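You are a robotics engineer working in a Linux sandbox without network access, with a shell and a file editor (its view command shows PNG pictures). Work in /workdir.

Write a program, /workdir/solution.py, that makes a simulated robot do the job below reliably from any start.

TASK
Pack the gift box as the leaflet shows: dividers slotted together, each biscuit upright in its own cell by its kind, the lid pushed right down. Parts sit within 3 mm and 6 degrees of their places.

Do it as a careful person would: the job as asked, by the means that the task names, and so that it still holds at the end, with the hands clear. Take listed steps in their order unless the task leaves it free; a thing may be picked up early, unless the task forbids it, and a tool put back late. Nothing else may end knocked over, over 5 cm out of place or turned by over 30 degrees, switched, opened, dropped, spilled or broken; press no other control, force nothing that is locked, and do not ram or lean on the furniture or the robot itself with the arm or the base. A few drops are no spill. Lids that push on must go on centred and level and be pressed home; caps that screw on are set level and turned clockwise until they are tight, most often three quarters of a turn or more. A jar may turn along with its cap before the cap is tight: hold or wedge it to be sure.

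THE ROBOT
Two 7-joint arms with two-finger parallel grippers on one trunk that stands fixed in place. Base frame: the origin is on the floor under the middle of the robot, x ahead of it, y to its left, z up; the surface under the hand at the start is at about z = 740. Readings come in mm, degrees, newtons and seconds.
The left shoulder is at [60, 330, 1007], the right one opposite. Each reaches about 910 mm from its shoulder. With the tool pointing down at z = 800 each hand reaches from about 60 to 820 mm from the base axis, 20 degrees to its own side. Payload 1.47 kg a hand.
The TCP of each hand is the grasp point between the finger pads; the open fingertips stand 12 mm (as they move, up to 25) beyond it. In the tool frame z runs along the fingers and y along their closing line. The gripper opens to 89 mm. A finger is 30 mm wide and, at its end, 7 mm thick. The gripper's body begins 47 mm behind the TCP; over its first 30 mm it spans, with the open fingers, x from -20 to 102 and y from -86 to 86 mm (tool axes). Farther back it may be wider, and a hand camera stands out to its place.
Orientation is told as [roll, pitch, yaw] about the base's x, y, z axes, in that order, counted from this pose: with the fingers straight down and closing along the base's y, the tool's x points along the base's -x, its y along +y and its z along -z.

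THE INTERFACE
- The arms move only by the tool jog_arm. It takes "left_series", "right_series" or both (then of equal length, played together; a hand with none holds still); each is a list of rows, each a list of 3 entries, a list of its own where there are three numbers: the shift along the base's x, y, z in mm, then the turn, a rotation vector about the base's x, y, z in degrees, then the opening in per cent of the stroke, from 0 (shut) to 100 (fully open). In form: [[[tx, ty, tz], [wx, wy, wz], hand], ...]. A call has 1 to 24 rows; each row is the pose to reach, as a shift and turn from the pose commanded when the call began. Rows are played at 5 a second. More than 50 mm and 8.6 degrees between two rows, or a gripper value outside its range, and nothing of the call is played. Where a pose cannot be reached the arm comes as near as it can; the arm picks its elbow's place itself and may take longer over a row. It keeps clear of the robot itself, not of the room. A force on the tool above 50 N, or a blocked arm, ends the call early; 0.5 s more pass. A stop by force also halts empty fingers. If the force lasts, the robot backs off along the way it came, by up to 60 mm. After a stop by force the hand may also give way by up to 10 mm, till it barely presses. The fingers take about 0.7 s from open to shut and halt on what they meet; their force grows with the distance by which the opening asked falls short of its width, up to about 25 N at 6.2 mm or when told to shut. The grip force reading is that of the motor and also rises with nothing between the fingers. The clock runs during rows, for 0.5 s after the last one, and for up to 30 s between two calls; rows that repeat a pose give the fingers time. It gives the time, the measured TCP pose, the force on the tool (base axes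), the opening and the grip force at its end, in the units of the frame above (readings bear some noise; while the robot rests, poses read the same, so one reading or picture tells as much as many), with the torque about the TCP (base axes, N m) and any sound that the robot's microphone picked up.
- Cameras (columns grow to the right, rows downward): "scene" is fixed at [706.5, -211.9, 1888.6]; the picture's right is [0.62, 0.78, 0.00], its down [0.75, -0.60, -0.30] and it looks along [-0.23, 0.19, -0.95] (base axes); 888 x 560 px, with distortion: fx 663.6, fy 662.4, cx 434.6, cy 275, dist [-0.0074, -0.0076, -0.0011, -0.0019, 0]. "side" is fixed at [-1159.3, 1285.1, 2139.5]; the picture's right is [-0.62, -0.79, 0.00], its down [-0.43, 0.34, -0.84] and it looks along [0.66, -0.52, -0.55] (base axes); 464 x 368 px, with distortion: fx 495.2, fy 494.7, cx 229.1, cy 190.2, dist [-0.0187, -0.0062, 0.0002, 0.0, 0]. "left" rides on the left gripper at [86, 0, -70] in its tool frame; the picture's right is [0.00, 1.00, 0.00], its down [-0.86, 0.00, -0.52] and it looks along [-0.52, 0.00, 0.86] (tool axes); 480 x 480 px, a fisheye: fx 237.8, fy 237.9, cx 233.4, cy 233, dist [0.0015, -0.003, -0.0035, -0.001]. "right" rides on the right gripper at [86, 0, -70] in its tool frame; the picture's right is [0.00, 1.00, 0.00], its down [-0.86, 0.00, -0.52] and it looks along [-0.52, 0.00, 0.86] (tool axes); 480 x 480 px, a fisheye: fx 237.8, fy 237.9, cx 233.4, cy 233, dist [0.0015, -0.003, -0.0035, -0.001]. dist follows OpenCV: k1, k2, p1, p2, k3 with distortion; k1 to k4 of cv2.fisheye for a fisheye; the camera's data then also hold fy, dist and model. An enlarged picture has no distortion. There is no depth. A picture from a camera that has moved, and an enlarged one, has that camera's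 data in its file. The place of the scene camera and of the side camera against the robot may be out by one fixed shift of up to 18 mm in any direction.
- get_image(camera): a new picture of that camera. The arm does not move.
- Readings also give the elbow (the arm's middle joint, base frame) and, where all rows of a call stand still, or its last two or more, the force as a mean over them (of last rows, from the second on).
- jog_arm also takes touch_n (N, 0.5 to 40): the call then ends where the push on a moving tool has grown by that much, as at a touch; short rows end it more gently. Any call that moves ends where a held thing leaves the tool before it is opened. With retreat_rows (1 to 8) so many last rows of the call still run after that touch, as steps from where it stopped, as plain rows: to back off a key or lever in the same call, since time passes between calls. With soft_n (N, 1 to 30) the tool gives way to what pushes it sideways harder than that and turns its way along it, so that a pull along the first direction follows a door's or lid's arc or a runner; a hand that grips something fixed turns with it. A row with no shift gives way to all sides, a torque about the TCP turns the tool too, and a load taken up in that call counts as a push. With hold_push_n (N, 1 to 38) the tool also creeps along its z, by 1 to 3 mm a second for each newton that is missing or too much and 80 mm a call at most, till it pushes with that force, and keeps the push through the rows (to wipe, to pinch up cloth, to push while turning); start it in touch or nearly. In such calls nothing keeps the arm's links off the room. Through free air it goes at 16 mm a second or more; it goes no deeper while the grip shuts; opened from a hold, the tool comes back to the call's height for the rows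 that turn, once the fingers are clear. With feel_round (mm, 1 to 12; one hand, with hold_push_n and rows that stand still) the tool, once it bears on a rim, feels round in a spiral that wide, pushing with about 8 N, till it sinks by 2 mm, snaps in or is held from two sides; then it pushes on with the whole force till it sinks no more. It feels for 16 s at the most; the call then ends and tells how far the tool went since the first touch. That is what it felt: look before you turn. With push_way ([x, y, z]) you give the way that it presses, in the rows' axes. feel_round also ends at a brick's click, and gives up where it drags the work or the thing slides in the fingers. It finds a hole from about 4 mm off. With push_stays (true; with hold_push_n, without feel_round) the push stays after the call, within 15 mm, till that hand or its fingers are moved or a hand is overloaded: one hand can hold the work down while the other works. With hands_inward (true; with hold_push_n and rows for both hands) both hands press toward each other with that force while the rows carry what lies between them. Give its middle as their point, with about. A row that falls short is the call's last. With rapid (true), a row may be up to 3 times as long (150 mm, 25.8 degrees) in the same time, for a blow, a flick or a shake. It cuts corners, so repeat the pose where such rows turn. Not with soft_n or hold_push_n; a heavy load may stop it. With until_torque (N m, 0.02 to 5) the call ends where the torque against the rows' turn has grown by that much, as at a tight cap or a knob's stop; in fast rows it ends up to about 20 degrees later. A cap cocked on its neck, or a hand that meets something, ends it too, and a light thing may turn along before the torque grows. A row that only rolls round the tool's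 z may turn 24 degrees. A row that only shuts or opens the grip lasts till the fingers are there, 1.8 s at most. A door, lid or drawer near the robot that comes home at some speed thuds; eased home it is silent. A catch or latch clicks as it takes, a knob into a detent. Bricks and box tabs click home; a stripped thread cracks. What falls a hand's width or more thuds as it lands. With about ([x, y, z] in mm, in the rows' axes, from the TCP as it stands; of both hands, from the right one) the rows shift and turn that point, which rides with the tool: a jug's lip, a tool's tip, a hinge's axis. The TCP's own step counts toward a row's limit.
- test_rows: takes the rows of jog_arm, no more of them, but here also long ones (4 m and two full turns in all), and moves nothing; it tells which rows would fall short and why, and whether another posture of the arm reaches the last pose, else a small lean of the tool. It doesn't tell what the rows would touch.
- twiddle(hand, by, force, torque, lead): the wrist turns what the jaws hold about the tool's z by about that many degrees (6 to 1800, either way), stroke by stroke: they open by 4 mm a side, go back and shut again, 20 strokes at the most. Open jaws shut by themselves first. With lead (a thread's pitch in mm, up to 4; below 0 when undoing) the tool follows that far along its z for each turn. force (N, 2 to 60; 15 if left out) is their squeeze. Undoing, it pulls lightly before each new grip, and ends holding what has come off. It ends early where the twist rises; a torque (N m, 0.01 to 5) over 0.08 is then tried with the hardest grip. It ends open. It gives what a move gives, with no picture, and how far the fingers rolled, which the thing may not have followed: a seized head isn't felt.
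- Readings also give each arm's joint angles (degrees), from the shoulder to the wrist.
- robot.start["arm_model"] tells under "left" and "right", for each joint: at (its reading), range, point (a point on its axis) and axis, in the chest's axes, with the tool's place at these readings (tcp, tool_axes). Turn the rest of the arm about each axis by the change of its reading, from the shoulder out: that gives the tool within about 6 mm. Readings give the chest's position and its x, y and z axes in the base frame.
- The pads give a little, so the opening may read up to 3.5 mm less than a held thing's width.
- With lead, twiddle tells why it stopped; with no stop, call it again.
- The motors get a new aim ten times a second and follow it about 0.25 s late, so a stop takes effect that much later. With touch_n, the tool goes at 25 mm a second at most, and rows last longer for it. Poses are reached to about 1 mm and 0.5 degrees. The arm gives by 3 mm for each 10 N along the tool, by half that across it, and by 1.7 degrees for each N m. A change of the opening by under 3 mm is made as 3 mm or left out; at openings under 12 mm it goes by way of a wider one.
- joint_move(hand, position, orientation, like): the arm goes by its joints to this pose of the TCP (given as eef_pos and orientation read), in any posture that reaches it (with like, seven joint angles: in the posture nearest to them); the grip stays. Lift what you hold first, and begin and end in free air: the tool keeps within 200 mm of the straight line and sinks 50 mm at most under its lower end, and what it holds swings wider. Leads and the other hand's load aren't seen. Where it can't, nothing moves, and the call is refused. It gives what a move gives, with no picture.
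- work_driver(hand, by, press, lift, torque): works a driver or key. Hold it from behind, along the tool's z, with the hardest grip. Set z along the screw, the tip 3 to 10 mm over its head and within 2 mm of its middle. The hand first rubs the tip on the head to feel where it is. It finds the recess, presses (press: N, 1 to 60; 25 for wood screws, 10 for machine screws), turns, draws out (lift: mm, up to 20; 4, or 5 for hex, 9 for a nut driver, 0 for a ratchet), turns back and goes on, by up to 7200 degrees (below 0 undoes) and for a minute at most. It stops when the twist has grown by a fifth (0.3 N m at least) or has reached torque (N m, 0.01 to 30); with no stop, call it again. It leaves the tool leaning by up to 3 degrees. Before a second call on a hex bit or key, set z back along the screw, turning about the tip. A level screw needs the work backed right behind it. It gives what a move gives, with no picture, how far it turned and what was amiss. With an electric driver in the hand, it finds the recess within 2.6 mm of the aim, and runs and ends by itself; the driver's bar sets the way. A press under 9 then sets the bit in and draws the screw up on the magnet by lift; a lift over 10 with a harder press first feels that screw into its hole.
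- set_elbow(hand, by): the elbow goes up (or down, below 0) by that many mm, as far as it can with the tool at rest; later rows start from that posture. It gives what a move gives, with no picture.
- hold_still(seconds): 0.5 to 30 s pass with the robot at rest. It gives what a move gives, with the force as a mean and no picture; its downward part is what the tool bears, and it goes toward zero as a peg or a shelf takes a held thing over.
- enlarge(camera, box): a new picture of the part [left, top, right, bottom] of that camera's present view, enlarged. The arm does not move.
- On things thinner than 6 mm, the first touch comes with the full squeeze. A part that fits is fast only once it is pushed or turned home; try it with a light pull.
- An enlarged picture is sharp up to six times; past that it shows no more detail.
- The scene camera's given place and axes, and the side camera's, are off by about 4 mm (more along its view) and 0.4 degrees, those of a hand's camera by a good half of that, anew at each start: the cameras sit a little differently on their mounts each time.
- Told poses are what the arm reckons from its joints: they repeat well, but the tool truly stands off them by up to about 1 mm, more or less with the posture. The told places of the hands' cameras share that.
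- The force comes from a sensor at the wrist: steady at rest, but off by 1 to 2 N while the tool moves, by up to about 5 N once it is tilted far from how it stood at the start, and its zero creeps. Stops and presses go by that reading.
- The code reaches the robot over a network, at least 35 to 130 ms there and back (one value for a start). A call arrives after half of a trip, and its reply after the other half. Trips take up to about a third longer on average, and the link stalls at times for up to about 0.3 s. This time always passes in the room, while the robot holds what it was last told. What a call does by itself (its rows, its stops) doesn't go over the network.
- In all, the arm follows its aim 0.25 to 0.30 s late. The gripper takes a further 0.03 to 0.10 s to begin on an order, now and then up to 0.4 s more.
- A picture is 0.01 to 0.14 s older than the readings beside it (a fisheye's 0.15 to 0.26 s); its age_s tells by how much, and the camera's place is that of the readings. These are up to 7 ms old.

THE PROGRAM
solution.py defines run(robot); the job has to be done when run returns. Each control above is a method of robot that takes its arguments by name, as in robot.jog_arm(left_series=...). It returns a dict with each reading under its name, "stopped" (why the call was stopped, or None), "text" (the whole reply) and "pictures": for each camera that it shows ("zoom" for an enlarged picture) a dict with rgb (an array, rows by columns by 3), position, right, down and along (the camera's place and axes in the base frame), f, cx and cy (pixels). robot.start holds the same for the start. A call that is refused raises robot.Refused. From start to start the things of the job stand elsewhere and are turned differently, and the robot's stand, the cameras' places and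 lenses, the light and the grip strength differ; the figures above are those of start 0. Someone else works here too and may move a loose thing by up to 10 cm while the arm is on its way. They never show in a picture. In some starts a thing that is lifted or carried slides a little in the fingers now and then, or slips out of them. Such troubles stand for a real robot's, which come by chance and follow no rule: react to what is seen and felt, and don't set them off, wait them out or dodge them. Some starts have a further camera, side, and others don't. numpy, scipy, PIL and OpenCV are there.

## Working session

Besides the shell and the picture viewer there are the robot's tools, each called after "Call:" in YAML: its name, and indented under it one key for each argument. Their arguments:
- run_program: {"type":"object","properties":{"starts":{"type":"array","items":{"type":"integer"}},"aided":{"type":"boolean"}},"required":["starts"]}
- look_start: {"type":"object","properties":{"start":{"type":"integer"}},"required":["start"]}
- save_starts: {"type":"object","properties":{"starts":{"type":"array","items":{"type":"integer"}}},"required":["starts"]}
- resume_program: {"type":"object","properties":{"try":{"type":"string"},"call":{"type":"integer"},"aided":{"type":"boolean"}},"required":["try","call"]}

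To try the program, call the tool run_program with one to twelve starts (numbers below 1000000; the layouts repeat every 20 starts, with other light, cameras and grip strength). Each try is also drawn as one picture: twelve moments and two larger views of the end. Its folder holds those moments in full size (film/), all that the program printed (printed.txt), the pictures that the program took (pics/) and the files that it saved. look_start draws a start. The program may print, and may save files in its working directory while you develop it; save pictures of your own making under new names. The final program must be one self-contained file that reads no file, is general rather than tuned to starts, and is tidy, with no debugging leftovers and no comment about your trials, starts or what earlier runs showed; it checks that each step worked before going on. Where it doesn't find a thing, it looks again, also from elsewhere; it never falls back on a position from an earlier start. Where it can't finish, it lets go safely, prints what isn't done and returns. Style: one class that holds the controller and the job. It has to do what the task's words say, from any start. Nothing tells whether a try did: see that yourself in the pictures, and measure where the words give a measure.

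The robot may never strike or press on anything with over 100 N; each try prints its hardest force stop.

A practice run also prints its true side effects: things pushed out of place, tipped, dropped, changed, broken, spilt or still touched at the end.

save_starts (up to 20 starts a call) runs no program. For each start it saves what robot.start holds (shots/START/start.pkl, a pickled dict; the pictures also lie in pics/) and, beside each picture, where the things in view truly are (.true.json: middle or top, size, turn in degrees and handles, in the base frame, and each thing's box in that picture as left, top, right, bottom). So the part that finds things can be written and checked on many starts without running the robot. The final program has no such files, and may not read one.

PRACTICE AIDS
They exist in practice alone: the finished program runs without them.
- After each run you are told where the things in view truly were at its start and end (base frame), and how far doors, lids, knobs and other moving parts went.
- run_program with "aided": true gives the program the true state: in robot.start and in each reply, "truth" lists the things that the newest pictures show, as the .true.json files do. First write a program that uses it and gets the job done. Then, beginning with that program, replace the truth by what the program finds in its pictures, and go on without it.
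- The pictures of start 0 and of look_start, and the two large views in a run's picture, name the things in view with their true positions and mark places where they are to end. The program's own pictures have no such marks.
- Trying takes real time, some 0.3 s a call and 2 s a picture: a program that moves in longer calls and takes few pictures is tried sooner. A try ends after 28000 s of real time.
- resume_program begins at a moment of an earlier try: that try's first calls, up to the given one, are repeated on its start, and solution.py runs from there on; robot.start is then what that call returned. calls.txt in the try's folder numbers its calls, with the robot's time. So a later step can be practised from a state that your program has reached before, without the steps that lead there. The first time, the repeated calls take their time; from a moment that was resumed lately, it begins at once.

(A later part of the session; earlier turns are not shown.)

```bash
cd /workdir; for r in runs/038_*; do echo == $r; grep "FIT\|RESULT\|right.*HELD\|Error" $r/log.txt | sed 's/look v[0-9]* call [0-9]* right T([^)]*) w [0-9.]* J3 [-0-9]*//' | cut -c1-120; cat $r/printed.txt; done
```

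```text
== runs/038_start106
 100.6   FIT chocolate score 0.19 tilt 30 shift [-0.4 -0.7 -0.2] [15, 16, 17]
 100.6   FIT vanilla score 0.32 tilt 34 shift [-0.3 -5.4  3.3] [15, 16, 17]
 100.6   FIT pistachio score 1.00 tilt 29 shift [-0.5 -1.1 -0.3] [15, 16, 17]
 119.5 RESULT true tilt 180 lean 20 passed True
 185.1 RESULT true tilt 180 lean -20 passed False
 280.2 RESULT true tilt 180 lean 0 passed False
 407.2 RESULT true tilt 180 lean 0 passed False
== runs/038_start115
 101.6   FIT chocolate score 0.73 tilt 7 shift [-0.1 -0.5 -2. ] [15, 16, 17]
 101.6   FIT vanilla score 0.14 tilt 10 shift [ 0.   0.1 -1.7] [15, 16, 17]
 101.6   FIT pistachio score 0.15 tilt 10 shift [ 0.1 -0.  -1.8] [15, 16, 17]
 117.6 RESULT true tilt 180 lean 0 passed True
 122.3    HELD chocolate [ 0.2 -0.7 20.3] yaw 6.7 tilt 7 F 10.3
 204.4   FIT chocolate score 0.18 tilt 9 shift [-0.4  1.3 -1.4] [27, 28, 29]
 204.4   FIT vanilla score 0.36 tilt 33 shift [ 0.7 -5.1  1.9] [27, 28, 29]
 204.4   FIT pistachio score 0.98 tilt 6 shift [-0.4 -0.5 -0.1] [27, 28, 29]
 222.6 RESULT true tilt 180 lean 0 passed True
 226.5    HELD pistachio [ 0.8 -0.8 20.2] yaw 61.4 tilt 6 F 9.3
 311.5   FIT chocolate score 0.11 tilt 8 shift [ 0.1 -1.1  0.4] [39, 40, 41]
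 311.5   FIT vanilla score 0.81 tilt 8 shift [ 0.4 -1.4  0.5] [39, 40, 41]
 311.5   FIT pistachio score 0.11 tilt 8 shift [ 0.1 -1.1  0.4] [39, 40, 41]
 332.2 RESULT true tilt 134 lean 0 passed True
 339.6    HELD vanilla s [ 1.2  0.6 20.4] yaw 12.5 tilt 7 F 8.2
== runs/038_start126
 119.8   FIT chocolate score 0.22 tilt 41 shift [-1.1 -1.1  1.5] [18, 19, 20]
 119.8   FIT vanilla score 0.37 tilt 32 shift [-0.6 -4.9  4.4] [18, 19, 20]
 119.8   FIT pistachio score 1.00 tilt 41 shift [-0.4 -0.5  0.8] [18, 19, 20]
 137.8 RESULT true tilt 180 lean -35 passed True
 142.1    HELD pistachio [ 0.1 -0.5 20.5] yaw -76.5 tilt 7 F 8.0
 222.9   FIT chocolate score 0.15 tilt 4 shift [-1.3  6.6  0. ] [30, 31, 32]
 222.9   FIT vanilla score 0.32 tilt 36 shift [1.6 0.7 2. ] [30, 31, 32]
 222.9   FIT pistachio score 0.96 tilt 6 shift [-1.   5.7  0.6] [30, 31, 32]
 240.7 RESULT true tilt 180 lean 0 passed True
 247.0    HELD pistachio [-0.3  0.3 20.5] yaw -44.0 tilt 6 F 7.7
 317.7 RESULT true tilt 180 lean 0 passed False
== runs/038_start135
 100.4   FIT chocolate score 0.81 tilt 37 shift [ 0.   1.9 -0.4] [15, 16, 17]
 100.4   FIT vanilla score 0.34 tilt 92 shift [ 0.3  1.2 -2.8] [15, 16, 17]
 100.4   FIT pistachio score 0.20 tilt 35 shift [-0.2  2.  -0.3] [15, 16, 17]
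 119.1 RESULT true tilt 180 lean -35 passed True
 123.6    HELD chocolate [ 0.3  0.  19.9] yaw 6.3 tilt 2 F 11.6
 209.1   FIT chocolate score 0.17 tilt 9 shift [ 0.2  4.3 -1. ] [27, 28, 29]
 209.1   FIT vanilla score 0.33 tilt 30 shift [ 1.  -2.3  2.5] [27, 28, 29]
 209.1   FIT pistachio score 0.99 tilt 7 shift [0.2 2.6 0.2] [27, 28, 29]
 227.1 RESULT true tilt 180 lean 0 passed True
 231.0    HELD pistachio [ 0.1 -0.2 19.1] yaw 60.2 tilt 7 F 12.3
 313.8   FIT chocolate score 0.10 tilt 13 shift [-0.2 -0.5 -0. ] [39, 40, 41]
 313.8   FIT vanilla score 0.80 tilt 13 shift [-0.  -0.6  0. ] [39, 40, 41]
 313.8   FIT pistachio score 0.11 tilt 13 shift [-0.3 -0.5  0.1] [39, 40, 41]
 334.4 RESULT true tilt 134 lean 0 passed True
 342.0    HELD vanilla s [-0.  -0.3 20.4] yaw -46.3 tilt 14 F 8.3
== runs/038_start146
 125.1   FIT chocolate score 0.23 tilt 45 shift [0.7 0.2 1.9] [18, 19, 20]
 125.1   FIT vanilla score 0.49 tilt 33 shift [ 1.2 -3.   1.4] [18, 19, 20]
 125.1   FIT pistachio score 1.03 tilt 45 shift [0.6 0.4 2.2] [18, 19, 20]
 141.9 RESULT true tilt 180 lean -35 passed True
 144.0    HELD pistachio [-0.8 -0.1 22. ] yaw -76.3 tilt 10 F 8.4
 227.3   FIT chocolate score 0.18 tilt 9 shift [ 0.2  2.  -0.2] [30, 31, 32]
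 227.3   FIT vanilla score 0.33 tilt 33 shift [ 1.6 -4.5  3.6] [30, 31, 32]
 227.3   FIT pistachio score 0.99 tilt 3 shift [0.5 0.  1. ] [30, 31, 32]
 245.8 RESULT true tilt 180 lean 0 passed True
 252.0    HELD pistachio [-0.2 -0.4 20.6] yaw -41.5 tilt 3 F 10.3
 334.4   FIT chocolate score 0.17 tilt 6 shift [0.4 2.2 0.2] [42, 43, 44]
 334.4   FIT vanilla score 0.32 tilt 46 shift [ 1.8 -4.4  3.5] [42, 43, 44]
 334.4   FIT pistachio score 0.99 tilt 3 shift [0.7 1.  0.9] [42, 43, 44]
 353.5 RESULT true tilt 180 lean 0 passed True
 357.6    HELD pistachio [-1.2  0.4 19.2] yaw -42.6 tilt 2 F 8.8
== runs/038_start166
  98.1   FIT chocolate score 0.21 tilt 28 shift [ 0.2 -1.2  1.1] [15, 16, 17]
  98.1   FIT vanilla score 0.36 tilt 33 shift [-0.2 -5.1  4.7] [15, 16, 17]
  98.1   FIT pistachio score 1.02 tilt 28 shift [ 0.  -1.8  1.5] [15, 16, 17]
 117.0 RESULT true tilt 180 lean 20 passed True
 186.0 RESULT true tilt 180 lean -35 passed False
 287.9 RESULT true tilt 180 lean 0 passed False
 392.9   FIT chocolate score 0.67 tilt 27 shift [-0.3 -2.2  0.2] [37, 38, 39]
 392.9   FIT vanilla score 0.09 tilt 2 shift [ 0.3 -1.  -1.2] [37, 38, 39]
 392.9   FIT pistachio score 0.09 tilt 3 shift [ 0.1 -1.1 -1.2] [37, 38, 39]
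 405.7 RESULT true tilt 76 lean 0 passed False
== runs/038_start35
 102.3   FIT chocolate score 0.80 tilt 23 shift [-1.6  0.2 -2.3] [15, 16, 17]
 102.3   FIT vanilla score 0.17 tilt 23 shift [-1.   0.1 -2.5] [15, 16, 17]
 102.3   FIT pistachio score 0.18 tilt 22 shift [-1.2  0.2 -2.4] [15, 16, 17]
 118.5 RESULT true tilt 180 lean -20 passed True
 122.8    HELD chocolate [ 1.5 -0.6 19. ] yaw 5.4 tilt 4 F 8.4
 205.6   FIT chocolate score 0.16 tilt 9 shift [-0.5  1.8 -2.2] [27, 28, 29]
 205.6   FIT vanilla score 0.33 tilt 34 shift [ 2.2 -3.4 -3.3] [27, 28, 29]
 205.6   FIT pistachio score 0.97 tilt 4 shift [ 0.4  0.4 -2.1] [27, 28, 29]
 221.3 RESULT true tilt 180 lean 0 passed True
 226.1    HELD pistachio [-1.5 -0.3 21.5] yaw 61.2 tilt 3 F 8.8
== runs/038_start55
 103.8   FIT chocolate score 0.71 tilt 28 shift [-3.3  1.9 -1.3] [15, 16, 17]
 103.8   FIT vanilla score 0.14 tilt 20 shift [-3.7  2.4 -1.1] [15, 16, 17]
 103.8   FIT pistachio score 0.15 tilt 23 shift [-3.5  2.3 -1.1] [15, 16, 17]
 120.9 RESULT true tilt 180 lean 20 passed True
 126.4    HELD chocolate [ 0.4  0.4 20. ] yaw 6.1 tilt 8 F 8.2
 209.3   FIT chocolate score 0.17 tilt 9 shift [-4.6  2.5 -1.1] [27, 28, 29]
 209.3   FIT vanilla score 0.35 tilt 30 shift [-1.4 -4.8  0.3] [27, 28, 29]
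 209.3   FIT pistachio score 0.97 tilt 8 shift [-4.2  0.7 -0.6] [27, 28, 29]
 227.6 RESULT true tilt 180 lean 0 passed True
 231.2    HELD pistachio [-0.   0.6 20.3] yaw 61.2 tilt 7 F 8.2
 307.9   FIT chocolate score 0.17 tilt 9 shift [-3.8  2.6 -0.8] [39, 40, 41]
 307.9   FIT vanilla score 0.31 tilt 27 shift [ 0.1 -4.1 -2.3] [39, 40, 41]
 307.9   FIT pistachio score 0.98 tilt 5 shift [-2.6  1.2 -0.9] [39, 40, 41]
 323.9 RESULT true tilt 180 lean 0 passed True
 327.4    HELD pistachio [ 0.   0.2 18.8] yaw -2.9 tilt 4 F 7.5
== runs/038_start66
 122.8   FIT chocolate score 0.17 tilt 10 shift [-0.4  1.3 -0.6] [18, 19, 20]
 122.8   FIT vanilla score 0.33 tilt 33 shift [-0.9 -5.   2.5] [18, 19, 20]
 122.8   FIT pistachio score 0.98 tilt 5 shift [-0.  -0.8  0.4] [18, 19, 20]
 140.5 RESULT true tilt 180 lean 0 passed True
 146.0    HELD pistachio [-0.4  0.  21.3] yaw -77.3 tilt 4 F 7.2
 226.3   FIT chocolate score 0.17 tilt 9 shift [-0.6  0.4  1.2] [30, 31, 32]
 226.3   FIT vanilla score 0.35 tilt 29 shift [-4.   1.2  1.5] [30, 31, 32]
 226.3   FIT pistachio score 0.98 tilt 4 shift [ 0.3 -0.9  1.2] [30, 31, 32]
 241.2 RESULT true tilt 180 lean 0 passed True
 249.6    HELD pistachio [ 0.1  0.6 21.3] yaw -41.1 tilt 4 F 8.7
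 352.5   FIT chocolate score 0.11 tilt 8 shift [-2.3  0.7 -0.9] [42, 43, 44]
 352.5   FIT vanilla score 0.83 tilt 4 shift [-2.  -0.9 -0.2] [42, 43, 44]
 352.5   FIT pistachio score 0.12 tilt 8 shift [-2.4  1.2 -1.3] [42, 43, 44]
 370.3 RESULT true tilt 180 lean 0 passed True
 373.6    HELD vanilla s [-0.1  0.8 21.3] yaw 71.2 tilt 4 F 8.4
== runs/038_start75
  97.7   FIT chocolate score 0.74 tilt 45 shift [-1.1 -2.2 -0. ] [15, 16, 17]
  97.7   FIT vanilla score 0.14 tilt 43 shift [-1.  -2.8  0. ] [15, 16, 17]
  97.7   FIT pistachio score 0.14 tilt 46 shift [-0.8 -2.2  0.1] [15, 16, 17]
 115.4 RESULT true tilt 180 lean 20 passed True
 119.8    HELD chocolate [ 1.   0.4 22.6] yaw 7.0 tilt 24 F 6.6
 202.2   FIT chocolate score 0.16 tilt 2 shift [-1.   1.  -1.3] [27, 28, 29]
 202.2   FIT vanilla score 0.29 tilt 48 shift [ 1.3 -3.4  3.7] [27, 28, 29]
 202.2   FIT pistachio score 0.96 tilt 3 shift [-0.3 -0.1 -0.9] [27, 28, 29]
 221.9 RESULT true tilt 137 lean 0 passed True
 226.4    HELD pistachio [ 0.6 -0.2 21.9] yaw 5.3 tilt 9 F 8.2
 303.1   FIT chocolate score 0.12 tilt 7 shift [ 0.1  0.5 -0.3] [39, 40, 41]
 303.1   FIT vanilla score 0.87 tilt 7 shift [ 0.1 -0.1  0.1] [39, 40, 41]
 303.1   FIT pistachio score 0.13 tilt 8 shift [ 0.1  0.5 -0.3] [39, 40, 41]
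 320.8 RESULT true tilt 180 lean 0 passed True
 325.5    HELD vanilla s [ 0.1 -0.6 21.2] yaw -23.0 tilt 7 F 8.6
== runs/038_start86
  97.2   FIT chocolate score 0.20 tilt 31 shift [-1.4 -0.2  0. ] [15, 16, 17]
  97.2   FIT vanilla score 0.35 tilt 19 shift [ 0.  -3.2 -1.2] [15, 16, 17]
  97.2   FIT pistachio score 1.00 tilt 30 shift [-1.4 -1.   0.6] [15, 16, 17]
 115.9 RESULT true tilt 180 lean 20 passed True
 325.0   FIT chocolate score 0.27 tilt 93 shift [ 1.8 -1.8  1. ] [37, 38, 39]
 325.0   FIT vanilla score 0.10 tilt 40 shift [6.6 1.4 0.5] [37, 38, 39]
 325.0   FIT pistachio score 0.27 tilt 93 shift [ 1.8 -1.8  1. ] [37, 38, 39]
 330.2 RESULT true tilt 180 lean 0 passed False
== runs/038_start95
  98.8   FIT chocolate score 0.70 tilt 35 shift [-1.7 -2.3  0.1] [15, 16, 17]
  98.8   FIT vanilla score 0.11 tilt 31 shift [-1.2 -2.6  0.1] [15, 16, 17]
  98.8   FIT pistachio score 0.12 tilt 25 shift [-0.9 -1.6 -0.3] [15, 16, 17]
 117.4 RESULT true tilt 180 lean 20 passed True
 121.0    HELD chocolate [ 0.5 -0.3 23.2] yaw 5.6 tilt 14 F 11.4
 203.9   FIT chocolate score 0.14 tilt 3 shift [-2.2 -0.1 -0.4] [27, 28, 29]
 203.9   FIT vanilla score 0.35 tilt 24 shift [-1.  -2.2  2.2] [27, 28, 29]
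 203.9   FIT pistachio score 0.94 tilt 8 shift [-0.4 -2.  -0.1] [27, 28, 29]
 223.9 RESULT true tilt 137 lean 0 passed True
 228.4    HELD pistachio [-0.4 -0.3 22. ] yaw -14.4 tilt 6 F 6.6
 304.1   FIT chocolate score 0.16 tilt 9 shift [-2.   0.6 -0.1] [39, 40, 41]
 304.1   FIT vanilla score 0.34 tilt 21 shift [-5.1  0.6  0.3] [39, 40, 41]
 304.1   FIT pistachio score 0.96 tilt 2 shift [-1.  -0.8 -0.1] [39, 40, 41]
 319.7 RESULT true tilt 180 lean 0 passed True
 327.3    HELD pistachio [ 0.7  0.  22.2] yaw 49.4 tilt 2 F 9.1
```

```bash
cd /workdir && for s in 106 86; do echo == $s; awk '$1>75' runs/038_start$s/log.txt | grep -v "fit_shape\|see_box\|size_up\|FIT" | cut -c1-215 | head -64; done
```

```text
== 106
  77.0   call 40 left [391.7, 147.8, 778.6] [0.1, 20.2, 90.4] F [0.6, -0.1, 0.1] M [0.01, 0.1, -0.02] w 58.0 
  83.8 < take_biscuit = T(-0.4 0.0 23.1|0.0 t0.2)
  83.8 > turn_biscuit left T(-0.4 0.0 23.1|0.0 t0.2) pistachio
  83.8 > meet left T(-0.4 0.0 23.1|0.0 t0.2) [T(0.0 0.0 21.0|90.0 t0.0) T(0.0 0.0 21.0|-90.0 t0.0)] 58
  96.3 < meet = T(0.0 0.0 21.0|-90.0 t0.0)
  97.5   look v15 call 51 right T(479.5 -82.1 980.4|-90.4 t90.0) w 58.0 J3 -94
  99.2   look v16 call 53 right T(318.9 -80.6 980.3|-90.5 t90.0) w 58.0 J3 -104
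 100.6   look v17 call 55 right T(399.4 -82.0 980.1|-90.3 t89.9) w 58.0 J3 -99
 105.9   call 58 right [388.8, -19.6, 980.0] [10.9, 88.5, -108.1] F [-0.9, -0.2, 0.5] M [-0.05, 0.06, -0.08] w 58.0 
 111.4 > pass_over left T(399.4 -1.5 979.7|-118.6 t88.4) True
 119.5 < pass_over = T(0.3 0.0 21.0|-0.1 t0.1)
 119.5 < turn_biscuit = T(0.3 0.0 21.0|-0.1 t0.1)
 119.5 RESULT true tilt 180 lean 20 passed True
 119.5 > place_biscuit right [78 0] T(0.3 0.0 21.0|-0.1 t0.1)
 119.5   call 65 right [518.9, 14.2, 882.8] [0.3, 28.8, -158.5] F [-0.6, -0.1, 0.0] M [0.03, -0.07, -0.03] w 40.8  right hand out of reach, approached as far as the arm can: row 13 (row 13: joint 1 at its 
 123.0   call 66 right [519.5, 12.8, 908.4] [0.4, 29.0, -158.5] F [-0.3, -0.3, -0.3] M [0.07, -0.06, -0.01] w 40.8  right hand out of reach, approached as far as the arm can: row 2 (row 2: joint 1 at its en
 124.0 > lift_elbow right T(519.5 12.8 908.4|-158.6 t29.0)
 124.0 < lift_elbow = False
 124.0   call 68 right [519.5, 12.8, 908.4] [-0.2, 29.0, -158.7] F [-0.3, -0.1, 0.0] M [0.03, -0.05, -0.03] w 40.8  right hand out of reach, approached as far as the arm can: row 1 (row 1: joint 1 at its en
 126.2 > lift_elbow right T(521.0 11.6 930.3|-159.1 t29.0)
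 126.2 < lift_elbow = False
 126.2   call 71 right [520.8, 11.6, 930.2] [-0.2, 29.0, -159.2] F [-0.1, -0.5, 0.1] M [0.07, 0.0, 0.01] w 40.8  right hand out of reach, approached as far as the arm can: row 1 (row 1: joint 1 at its en
 127.1 > lift_elbow right T(520.8 11.6 930.2|-159.1 t29.0)
 127.1 < lift_elbow = False
 127.1 < place_biscuit = None
 127.1   call 73 right [520.9, 11.6, 930.2] [-0.2, 29.0, -159.2] F [-0.4, 0.1, 0.0] M [0.01, -0.05, -0.04] w 40.8  right hand out of reach, approached as far as the arm can: row 1 (row 1: joint 1 at its en
 128.1 > lift_elbow right T(520.9 11.6 930.2|-159.1 t29.0)
 128.1 < lift_elbow = False
 128.1   call 75 right [520.9, 11.6, 930.2] [-0.2, 29.0, -159.2] F [-0.2, -0.4, 0.0] M [0.07, -0.02, 0.01] w 40.8  right hand out of reach, approached as far as the arm can: row 1 (row 1: joint 1 at its en
 129.1 > lift_elbow right T(520.9 11.6 930.2|-159.1 t29.0)
 129.1 < lift_elbow = False
 129.1   call 77 right [520.9, 11.6, 930.2] [-0.2, 29.0, -159.2] F [-0.3, -0.3, 0.1] M [0.05, -0.04, 0.0] w 40.8  right hand out of reach, approached as far as the arm can: row 1 (row 1: joint 1 at its en
 130.1 > lift_elbow right T(520.9 11.6 930.2|-159.1 t29.0)
 130.1 < lift_elbow = False
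 130.1   call 79 right [520.8, 11.6, 834.9] [-0.2, 29.0, -159.2] F [-0.1, -0.3, 0.2] M [0.05, 0.0, -0.02] w 40.8 
 135.6   call 80 right [521.4, 11.3, 784.2] [-0.2, 29.0, -159.3] F [-0.3, -0.1, -0.1] M [0.04, -0.05, -0.03] w 40.8 stopped in row 15 (right hand): the force on the tool changed by as much as was asked; the commande
 141.8 > measure_biscuit left R([647. 138. 756.])
 141.8   call 83 right [407.7, -275.1, 965.5] [0.3, 9.1, -111.3] F [0.3, 0.0, 0.4] M [-0.02, 0.05, 0.0] w 52.8  right hand out of reach, approached as far as the arm can: row 9 (row 9: joint 6, 7 at its
 147.0   look v18 call 85 left T(591.0 248.8 845.7|70.6 t0.1) w 57.2 J3 -15
 147.0   call 86 right [406.8, -274.8, 965.5] [0.2, 8.8, -111.3] F [0.1, -0.3, -0.1] M [0.05, 0.01, -0.01] w 52.8  right hand out of reach, approached as far as the arm can: row 1 (row 1: joint 6, 7 at its
 149.5   look v19 call 88 left T(711.4 199.7 846.4|70.5 t0.1) w 57.2 J3 -12
 149.5   call 89 right [405.2, -275.8, 965.9] [0.2, 8.8, -111.4] F [0.0, -0.3, -0.2] M [0.05, 0.0, -0.01] w 52.8  right hand out of reach, approached as far as the arm can: row 1 (row 1: joint 6, 7 at its
 151.8   look v20 call 91 left T(675.0 218.4 836.1|70.6 t0.1) w 57.2 J3 -14
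 151.8 < measure_biscuit = B(None [647.3 138.4 755.5] t180 s0.69)
 151.8 > take_biscuit left B(None [647.3 138.4 755.5] t160 s0.69) T(643.8 132.1 776.9|60.6 t20.0) 58
 151.8   call 92 right [404.6, -277.3, 966.8] [0.2, 8.8, -111.4] F [0.0, -0.2, 0.2] M [0.04, 0.01, 0.0] w 52.8  right hand out of reach, approached as far as the arm can: row 1 (row 1: joint 6, 7 at its
 162.0   call 95 left [644.4, 132.3, 776.6] [-0.2, -19.9, 60.8] F [-0.3, 0.6, 0.7] M [-0.11, -0.02, -0.01] w 57.2 
 169.8 < take_biscuit = T(0.9 0.0 22.3|0.0 t0.1)
 169.8 > turn_biscuit left T(0.9 0.0 22.3|0.0 t0.1) pistachio
 169.8 > meet left T(0.9 0.0 22.3|0.0 t0.1) [T(0.0 0.0 21.0|90.0 t0.0) T(0.0 0.0 21.0|-90.0 t0.0)] 58
 169.8   call 100 right [403.8, -277.3, 966.9] [0.2, 8.8, -110.9] F [-0.1, -0.5, 0.1] M [0.08, -0.01, -0.01] w 58.0  right hand out of reach, approached as far as the arm can: row 1 (row 1: joint 6, 7 at its
 173.0   call 102 right [402.1, -278.4, 966.7] [0.4, 8.4, -110.8] F [-0.2, -0.4, 0.1] M [0.07, -0.02, 0.0] w 58.0  right hand out of reach, approached as far as the arm can: row 1 (row 1: joint 6, 7 at its
 180.8   call 105 right [399.9, -239.4, 971.4] [0.3, 33.7, -104.8] F [-0.4, -0.2, 0.2] M [0.03, -0.02, -0.02] w 58.0  right hand out of reach, approached as far as the arm can: row 5 (row 5: joint 6, 7 at its
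 182.4 < meet = None
 182.4 > pass_over left T(399.9 0.5 979.9|179.9 t89.9) False
 183.4   call 107 right [397.2, -244.6, 981.1] [0.3, 33.7, -105.3] F [-0.1, -0.4, -0.1] M [0.08, 0.01, 0.0] w 74.0  right hand out of reach, approached as far as the arm can: row 1 (row 1: joint 6, 7 at its
 184.3   call 108 right [396.2, -245.3, 981.4] [0.5, 33.1, -105.1] F [-0.1, -0.2, 0.2] M [0.02, 0.01, -0.01] w 74.0  right hand out of reach, approached as far as the arm can: row 1 (row 1: joint 6, 7 at its
 185.1 < pass_over = None
 185.1 < turn_biscuit = None
 185.1 RESULT true tilt 180 lean -20 passed False
 185.1   call 109 right [394.5, -246.5, 982.4] [0.8, 32.7, -105.0] F [-0.2, -0.4, 0.0] M [0.08, -0.01, -0.01] w 74.0  right hand out of reach, approached as far as the arm can: row 1 (row 1: joint 6, 7 at its
 192.9   call 112 left [644.7, 132.6, 776.9] [-0.1, -20.0, 60.7] F [-0.2, 0.4, 0.8] M [-0.07, -0.02, -0.01] w 41.2 stopped in row 15 (left hand): the force on the tool changed by as much as was asked; the commanded 
 198.9   call 115 right [393.4, -249.0, 983.3] [0.5, 32.0, -105.1] F [0.0, -0.1, 0.1] M [0.01, 0.02, -0.01] w 74.0  right hand out of reach, approached as far as the arm can: row 1 (row 1: joint 6, 7 at its
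 202.5   look v21 call 117 left T(469.9 325.8 1059.9|89.8 t0.4) w 53.2 J3 -124
== 86
  80.8 < take_biscuit = T(-1.4 0.0 22.5|0.0 t0.1)
  80.8 > turn_biscuit left T(-1.4 0.0 22.5|0.0 t0.1) pistachio
  80.8 > meet left T(-1.4 0.0 22.5|0.0 t0.1) [T(0.0 0.0 21.0|90.0 t0.0) T(0.0 0.0 21.0|-90.0 t0.0)] 58
  92.9 < meet = T(0.0 0.0 21.0|-90.0 t0.0)
  94.2   look v15 call 50 right T(480.5 -81.2 981.2|-90.0 t89.6) w 58.0 J3 -94
  95.8   look v16 call 52 right T(319.2 -80.5 981.0|-90.7 t89.5) w 58.0 J3 -103
  97.2   look v17 call 54 right T(399.6 -80.3 981.2|-90.3 t90.0) w 58.0 J3 -98
 102.4   call 57 right [387.9, -19.0, 981.2] [-173.0, 88.5, 67.2] F [0.4, -2.6, 0.4] M [-0.04, 0.04, 0.23] w 58.0 
 107.8 > pass_over left T(398.5 -0.6 981.2|-119.6 t88.6) True
 115.9 < pass_over = T(0.4 0.0 21.5|0.2 t0.2)
 115.9 < turn_biscuit = T(0.4 0.0 21.5|0.2 t0.2)
 115.9 RESULT true tilt 180 lean 20 passed True
 115.9 > place_biscuit right [78 0] T(0.4 0.0 21.5|0.2 t0.2)
 115.9   call 64 right [519.3, 15.0, 882.3] [-0.3, 29.2, -159.3] F [0.4, -0.9, 0.0] M [0.12, 0.03, 0.05] w 41.2  right hand out of reach, approached as far as the arm can: row 13 (row 13: joint 1 at its 
 119.2   call 65 right [520.7, 13.4, 910.2] [-0.2, 29.2, -159.8] F [0.2, -1.1, -0.2] M [0.15, 0.01, 0.07] w 41.2  right hand out of reach, approached as far as the arm can: row 2 (row 2: joint 1 at its en
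 120.2 > lift_elbow right T(520.7 13.4 910.2|-159.7 t29.2)
 120.2 < lift_elbow = False
 120.2   call 67 right [521.3, 12.0, 908.1] [-0.6, 29.0, -160.1] F [0.5, -1.0, -0.2] M [0.13, 0.02, 0.07] w 41.2  right hand out of reach, approached as far as the arm can: row 1 (row 1: joint 1 at its en
 121.1   call 68 right [522.2, 10.7, 922.1] [-0.6, 28.9, -160.6] F [0.0, -0.8, -0.2] M [0.11, -0.02, 0.05] w 41.2  right hand out of reach, approached as far as the arm can: row 1 (row 1: joint 1 at its en
 121.9 > lift_elbow right T(522.2 10.7 922.1|-160.4 t28.9)
 121.9 < lift_elbow = False
 121.9   call 70 right [522.1, 10.9, 922.1] [-0.7, 28.9, -160.6] F [0.1, -0.9, -0.1] M [0.12, 0.0, 0.06] w 41.2  right hand out of reach, approached as far as the arm can: row 1 (row 1: joint 1 at its en
 123.8 > lift_elbow right T(522.0 11.1 930.0|-160.4 t28.9)
 123.8 < lift_elbow = False
 123.8 < place_biscuit = None
 123.8   call 73 right [522.1, 11.1, 930.1] [-0.6, 28.9, -160.6] F [0.4, -0.8, -0.3] M [0.12, 0.02, 0.06] w 41.2  right hand out of reach, approached as far as the arm can: row 1 (row 1: joint 1 at its en
 124.7 > lift_elbow right T(522.1 11.1 930.1|-160.4 t28.9)
 124.7 < lift_elbow = False
 124.7   call 75 right [522.0, 11.1, 930.1] [-0.6, 28.9, -160.6] F [0.3, -0.8, -0.3] M [0.13, 0.01, 0.06] w 41.2  right hand out of reach, approached as far as the arm can: row 1 (row 1: joint 1 at its en
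 125.6 > lift_elbow right T(522.0 11.1 930.1|-160.4 t28.9)
 125.6 < lift_elbow = False
 125.6   call 77 right [522.1, 11.0, 930.1] [-0.6, 28.9, -160.6] F [0.4, -0.9, -0.2] M [0.13, 0.02, 0.06] w 41.2  right hand out of reach, approached as far as the arm can: row 1 (row 1: joint 1 at its en
 126.5 > lift_elbow right T(522.1 11.0 930.1|-160.4 t28.9)
 126.5 < lift_elbow = False
 126.5   call 79 right [521.5, 10.8, 834.8] [-0.6, 28.9, -160.6] F [0.3, -0.7, -0.3] M [0.11, 0.02, 0.05] w 41.2 
 132.0   call 80 right [520.9, 10.8, 785.7] [-0.6, 28.9, -160.5] F [0.5, -0.8, -0.3] M [0.11, 0.03, 0.06] w 41.2 stopped in row 14 (right hand): the force on the tool changed by as much as was asked; the commanded p
 137.8 > measure_biscuit left R([647. 138. 756.])
 137.8   call 83 right [407.6, -274.9, 965.6] [0.0, 9.1, -111.4] F [0.0, -0.2, 0.2] M [0.03, 0.01, 0.01] w 53.2  right hand out of reach, approached as far as the arm can: row 9 (row 9: joint 6, 7 at its
 143.1   look v18 call 85 left T(591.2 249.2 845.7|70.5 t0.1) w 57.2 J3 -16
 143.1   call 86 right [406.9, -275.8, 965.7] [-0.1, 9.0, -111.5] F [0.0, -0.2, 0.1] M [0.03, 0.0, 0.01] w 53.2  right hand out of reach, approached as far as the arm can: row 1 (row 1: joint 6, 7 at its
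 145.7   look v19 call 88 left T(711.7 198.7 845.6|70.6 t0.1) w 57.2 J3 -12
 145.7   call 89 right [405.8, -275.8, 965.7] [-0.1, 9.0, -111.5] F [-0.1, -0.2, 0.1] M [0.03, -0.02, 0.0] w 53.2  right hand out of reach, approached as far as the arm can: row 1 (row 1: joint 6, 7 at its
 147.7   look v20 call 91 left T(675.2 219.1 835.6|70.6 t0.1) w 57.2 J3 -14
 147.7 < measure_biscuit = B(None [647.7 136.6 757.3] t180 s0.72)
 147.7 > take_biscuit left B(None [647.7 136.6 757.3] t145 s0.72) T(641.7 126.1 777.4|60.6 t35.0) 58
 147.7   call 92 right [404.8, -277.0, 966.5] [-0.1, 9.0, -111.5] F [0.0, -0.2, -0.1] M [0.04, 0.0, 0.01] w 53.2  right hand out of reach, approached as far as the arm can: row 1 (row 1: joint 6, 7 at its
 161.3   call 95 left [641.2, 126.4, 777.6] [-0.1, -35.1, 60.8] F [0.3, -0.3, 0.0] M [0.07, 0.04, 0.04] w 57.2 
 167.0   call 99 left [641.2, 126.7, 841.9] [-0.1, -35.1, 60.7] F [0.3, 0.0, -0.1] M [0.05, 0.04, 0.03] w 38.4 stopped in row 4 (left hand): the held thing left the tool; the commanded pose is now the measured one
 172.3 < take_biscuit = None
 172.3   call 104 right [402.6, -278.5, 966.8] [-0.1, 9.0, -111.5] F [-0.1, -0.4, 0.1] M [0.06, 0.0, 0.01] w 53.2  right hand out of reach, approached as far as the arm can: row 1 (row 1: joint 6, 7 at its
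 175.6   look v21 call 106 left T(469.6 326.0 1059.5|89.9 t0.2) w 26.4 J3 -37
 175.6 > lift_elbow left T(469.6 326.0 1059.5|89.9 t0.2)
 177.2 < lift_elbow = True
 177.2 > measure_biscuit left R([547. 451. 766.])
 177.2   call 108 right [401.7, -279.1, 967.0] [-0.1, 9.0, -111.5] F [-0.1, -0.5, -0.2] M [0.08, -0.01, 0.01] w 53.2  right hand out of reach, approached as far as the arm can: row 1 (row 1: joint 6, 7 at its
 180.4   look v22 call 110 left T(458.4 434.7 846.7|100.5 t0.1) w 58.4 J3 -13
 180.4   call 111 right [400.9, -279.6, 967.8] [0.3, 8.6, -110.9] F [-0.2, -0.3, 0.2] M [0.04, -0.03, 0.0] w 53.2  right hand out of reach, approached as far as the arm can: row 1 (row 1: joint 6, 7 at its
 183.3   look v23 call 113 left T(635.7 467.4 847.1|100.9 t0.3) w 58.4 J3 -10
 183.3   call 114 right [399.6, -280.1, 967.8] [0.3, 8.6, -110.9] F [-0.1, -0.4, 0.1] M [0.05, -0.02, 0.0] w 53.2  right hand out of reach, approached as far as the arm can: row 1 (row 1: joint 6, 7 at its
 185.7   look v24 call 116 left T(547.1 450.6 836.9|100.4 t0.1) w 58.4 J3 -11
 185.7 < measure_biscuit = B(chocolate [546.9 449.5 765.9] t0 s0.63)
 185.7 > take_biscuit left B(chocolate [546.9 449.5 765.9] t0 s0.63) T(546.9 449.5 786.9|100.6 t0.0) 58
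 185.7   call 117 right [398.7, -280.6, 967.8] [0.3, 8.6, -110.9] F [-0.1, -0.4, 0.3] M [0.05, -0.01, 0.0] w 53.2  right hand out of reach, approached as far as the arm can: row 1 (row 1: joint 6, 7 at its
 189.9   call 120 left [547.4, 449.2, 787.6] [-0.1, 0.2, 100.5] F [0.4, -0.9, 0.1] M [0.14, 0.06, -0.01] w 58.4 
```

```bash
cd /workdir; wc -l src/*.py; cat dev/build.sh; grep -n "def " src/g_packer.py
```

```text
  195 src/a_geometry.py
   73 src/b_pictures.py
  207 src/c_shapes.py
  133 src/d_biscuits.py
  117 src/e_dividers.py
  839 src/g_packer.py
 1564 total
#!/bin/bash
# build.sh final | dev [extra file]
cd /workdir
if [ "$1" = final ]; then cat src/[a-z]_*.py > solution.py; else cat src/[a-z]_*.py dev/tail.py $2 > solution.py; fi
python3 -m py_compile solution.py && wc -l solution.py
24:    def __init__(self, robot):
39:    def pack(self):
54:    def tool(self, hand):
58:    def width(self, hand):
61:    def holds(self, hand, force=2):
64:    def play(self, hand, poses, **options):
82:    def way(self, hand, goal, step=45):
85:    def move(self, hand, goal, step=45, **options):
88:    def feel(self, hand, goal, force=4):
92:    def close_in(self, hand, goal):
97:    def light_push(self, hand):
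101:    def grip(self, hand, opening):
105:    def pinch(self, hand, first=44):
113:    def clamp(self, hand, least, most):
122:    def rise(self, hand, height=CARRY):
126:    def travel(self, hand, goal):
144:    def gap(self, tool):
147:    def stops(self, hand, goal):
155:    def way_out(self, tool):
157:        def room(aside):
165:    def park(self, hand):
170:    def lift_elbow(self, hand, goal):
181:    def effort(self, hand, tool):
187:    def awkwardness(self, hand, tool, opening, obstacles=()):
192:    def easiest(self, hand, poses, opening, obstacles=()):
195:    def either_way(self, hand, frame, grip):
199:    def lift(self, hand, part, height=CARRY):
206:    def put_back(self, hand, goal=None):
215:    def meet(self, giver, held, grips, opening):
223:        def cost(choice):
238:    def pass_over(self, giver, part, gripped):
251:    def look(self, hand):
255:    def look_from(self, hand, goal):
266:    def look_down(self, hand, x, y, yaw):
274:    def find(self, name, first, seek):
291:    def missed(self, place):
294:    def lies_free(self, view, place):
299:    def look_across(self, hand, tool, aside):
307:    def look_over(self, hand, place, height):
312:    def get_ready(self):
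327:    def find_box(self, hand, view=None, load=None):
340:    def see_box(self, hand, view):
350:    def view_box(self, hand, spot=(0, 0), height=930):
358:    def calibrate(self, hand):
373:    def pack_dividers(self):
391:    def find_divider(self, length):
393:        def seek(view):
404:    def stray_divider(self, hand, length):
414:    def fetch_divider(self, hand, length, strip):
431:    def reach_divider(self, hand, views, grips, width, skip):
448:    def take_divider(self, hand, views, frame, misses):
456:    def scoop_divider(self, hand, views, length, frame, skip):
474:    def turn_divider(self, giver, length, held, grip, width):
489:    def insert_divider(self, hand, length, held, slot):
509:    def lower_divider(self, hand, length, held, goal):
521:    def check_divider(self, hand, length, slot):
540:    def straighten_dividers(self, hand):
560:    def pack_biscuits(self):
585:    def middle(self, cell):
588:    def find_biscuit(self, kind):
590:        def seek(view):
606:    def fetch_biscuit(self, hand, kind, rough):
629:    def set_aside(self, hand, biscuit):
637:    def obstacles(self, biscuit):
644:    def best_grip(self, hand, biscuit):
660:    def measure_biscuit(self, hand, rough):
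674:    def take_biscuit(self, hand, biscuit, grip, opening):
688:    def shift_biscuit(self, hand, biscuit):
693:        def cost(tool):
705:    def clear_box(self, hand, before):
717:    def turn_biscuit(self, giver, held, kind):
734:    def place_biscuit(self, hand, cell, held):
755:    def centre_biscuits(self, hand):
772:    def drag_biscuit(self, hand, place, goal):
784:    def pack_lid(self):
796:    def seek_lid(view):
803:    def take_lid(self, hand, rough):
811:    def measure_lid(self, hand, lid):
815:    def put_lid_on(self, hand, held):
838:def run(robot):
```

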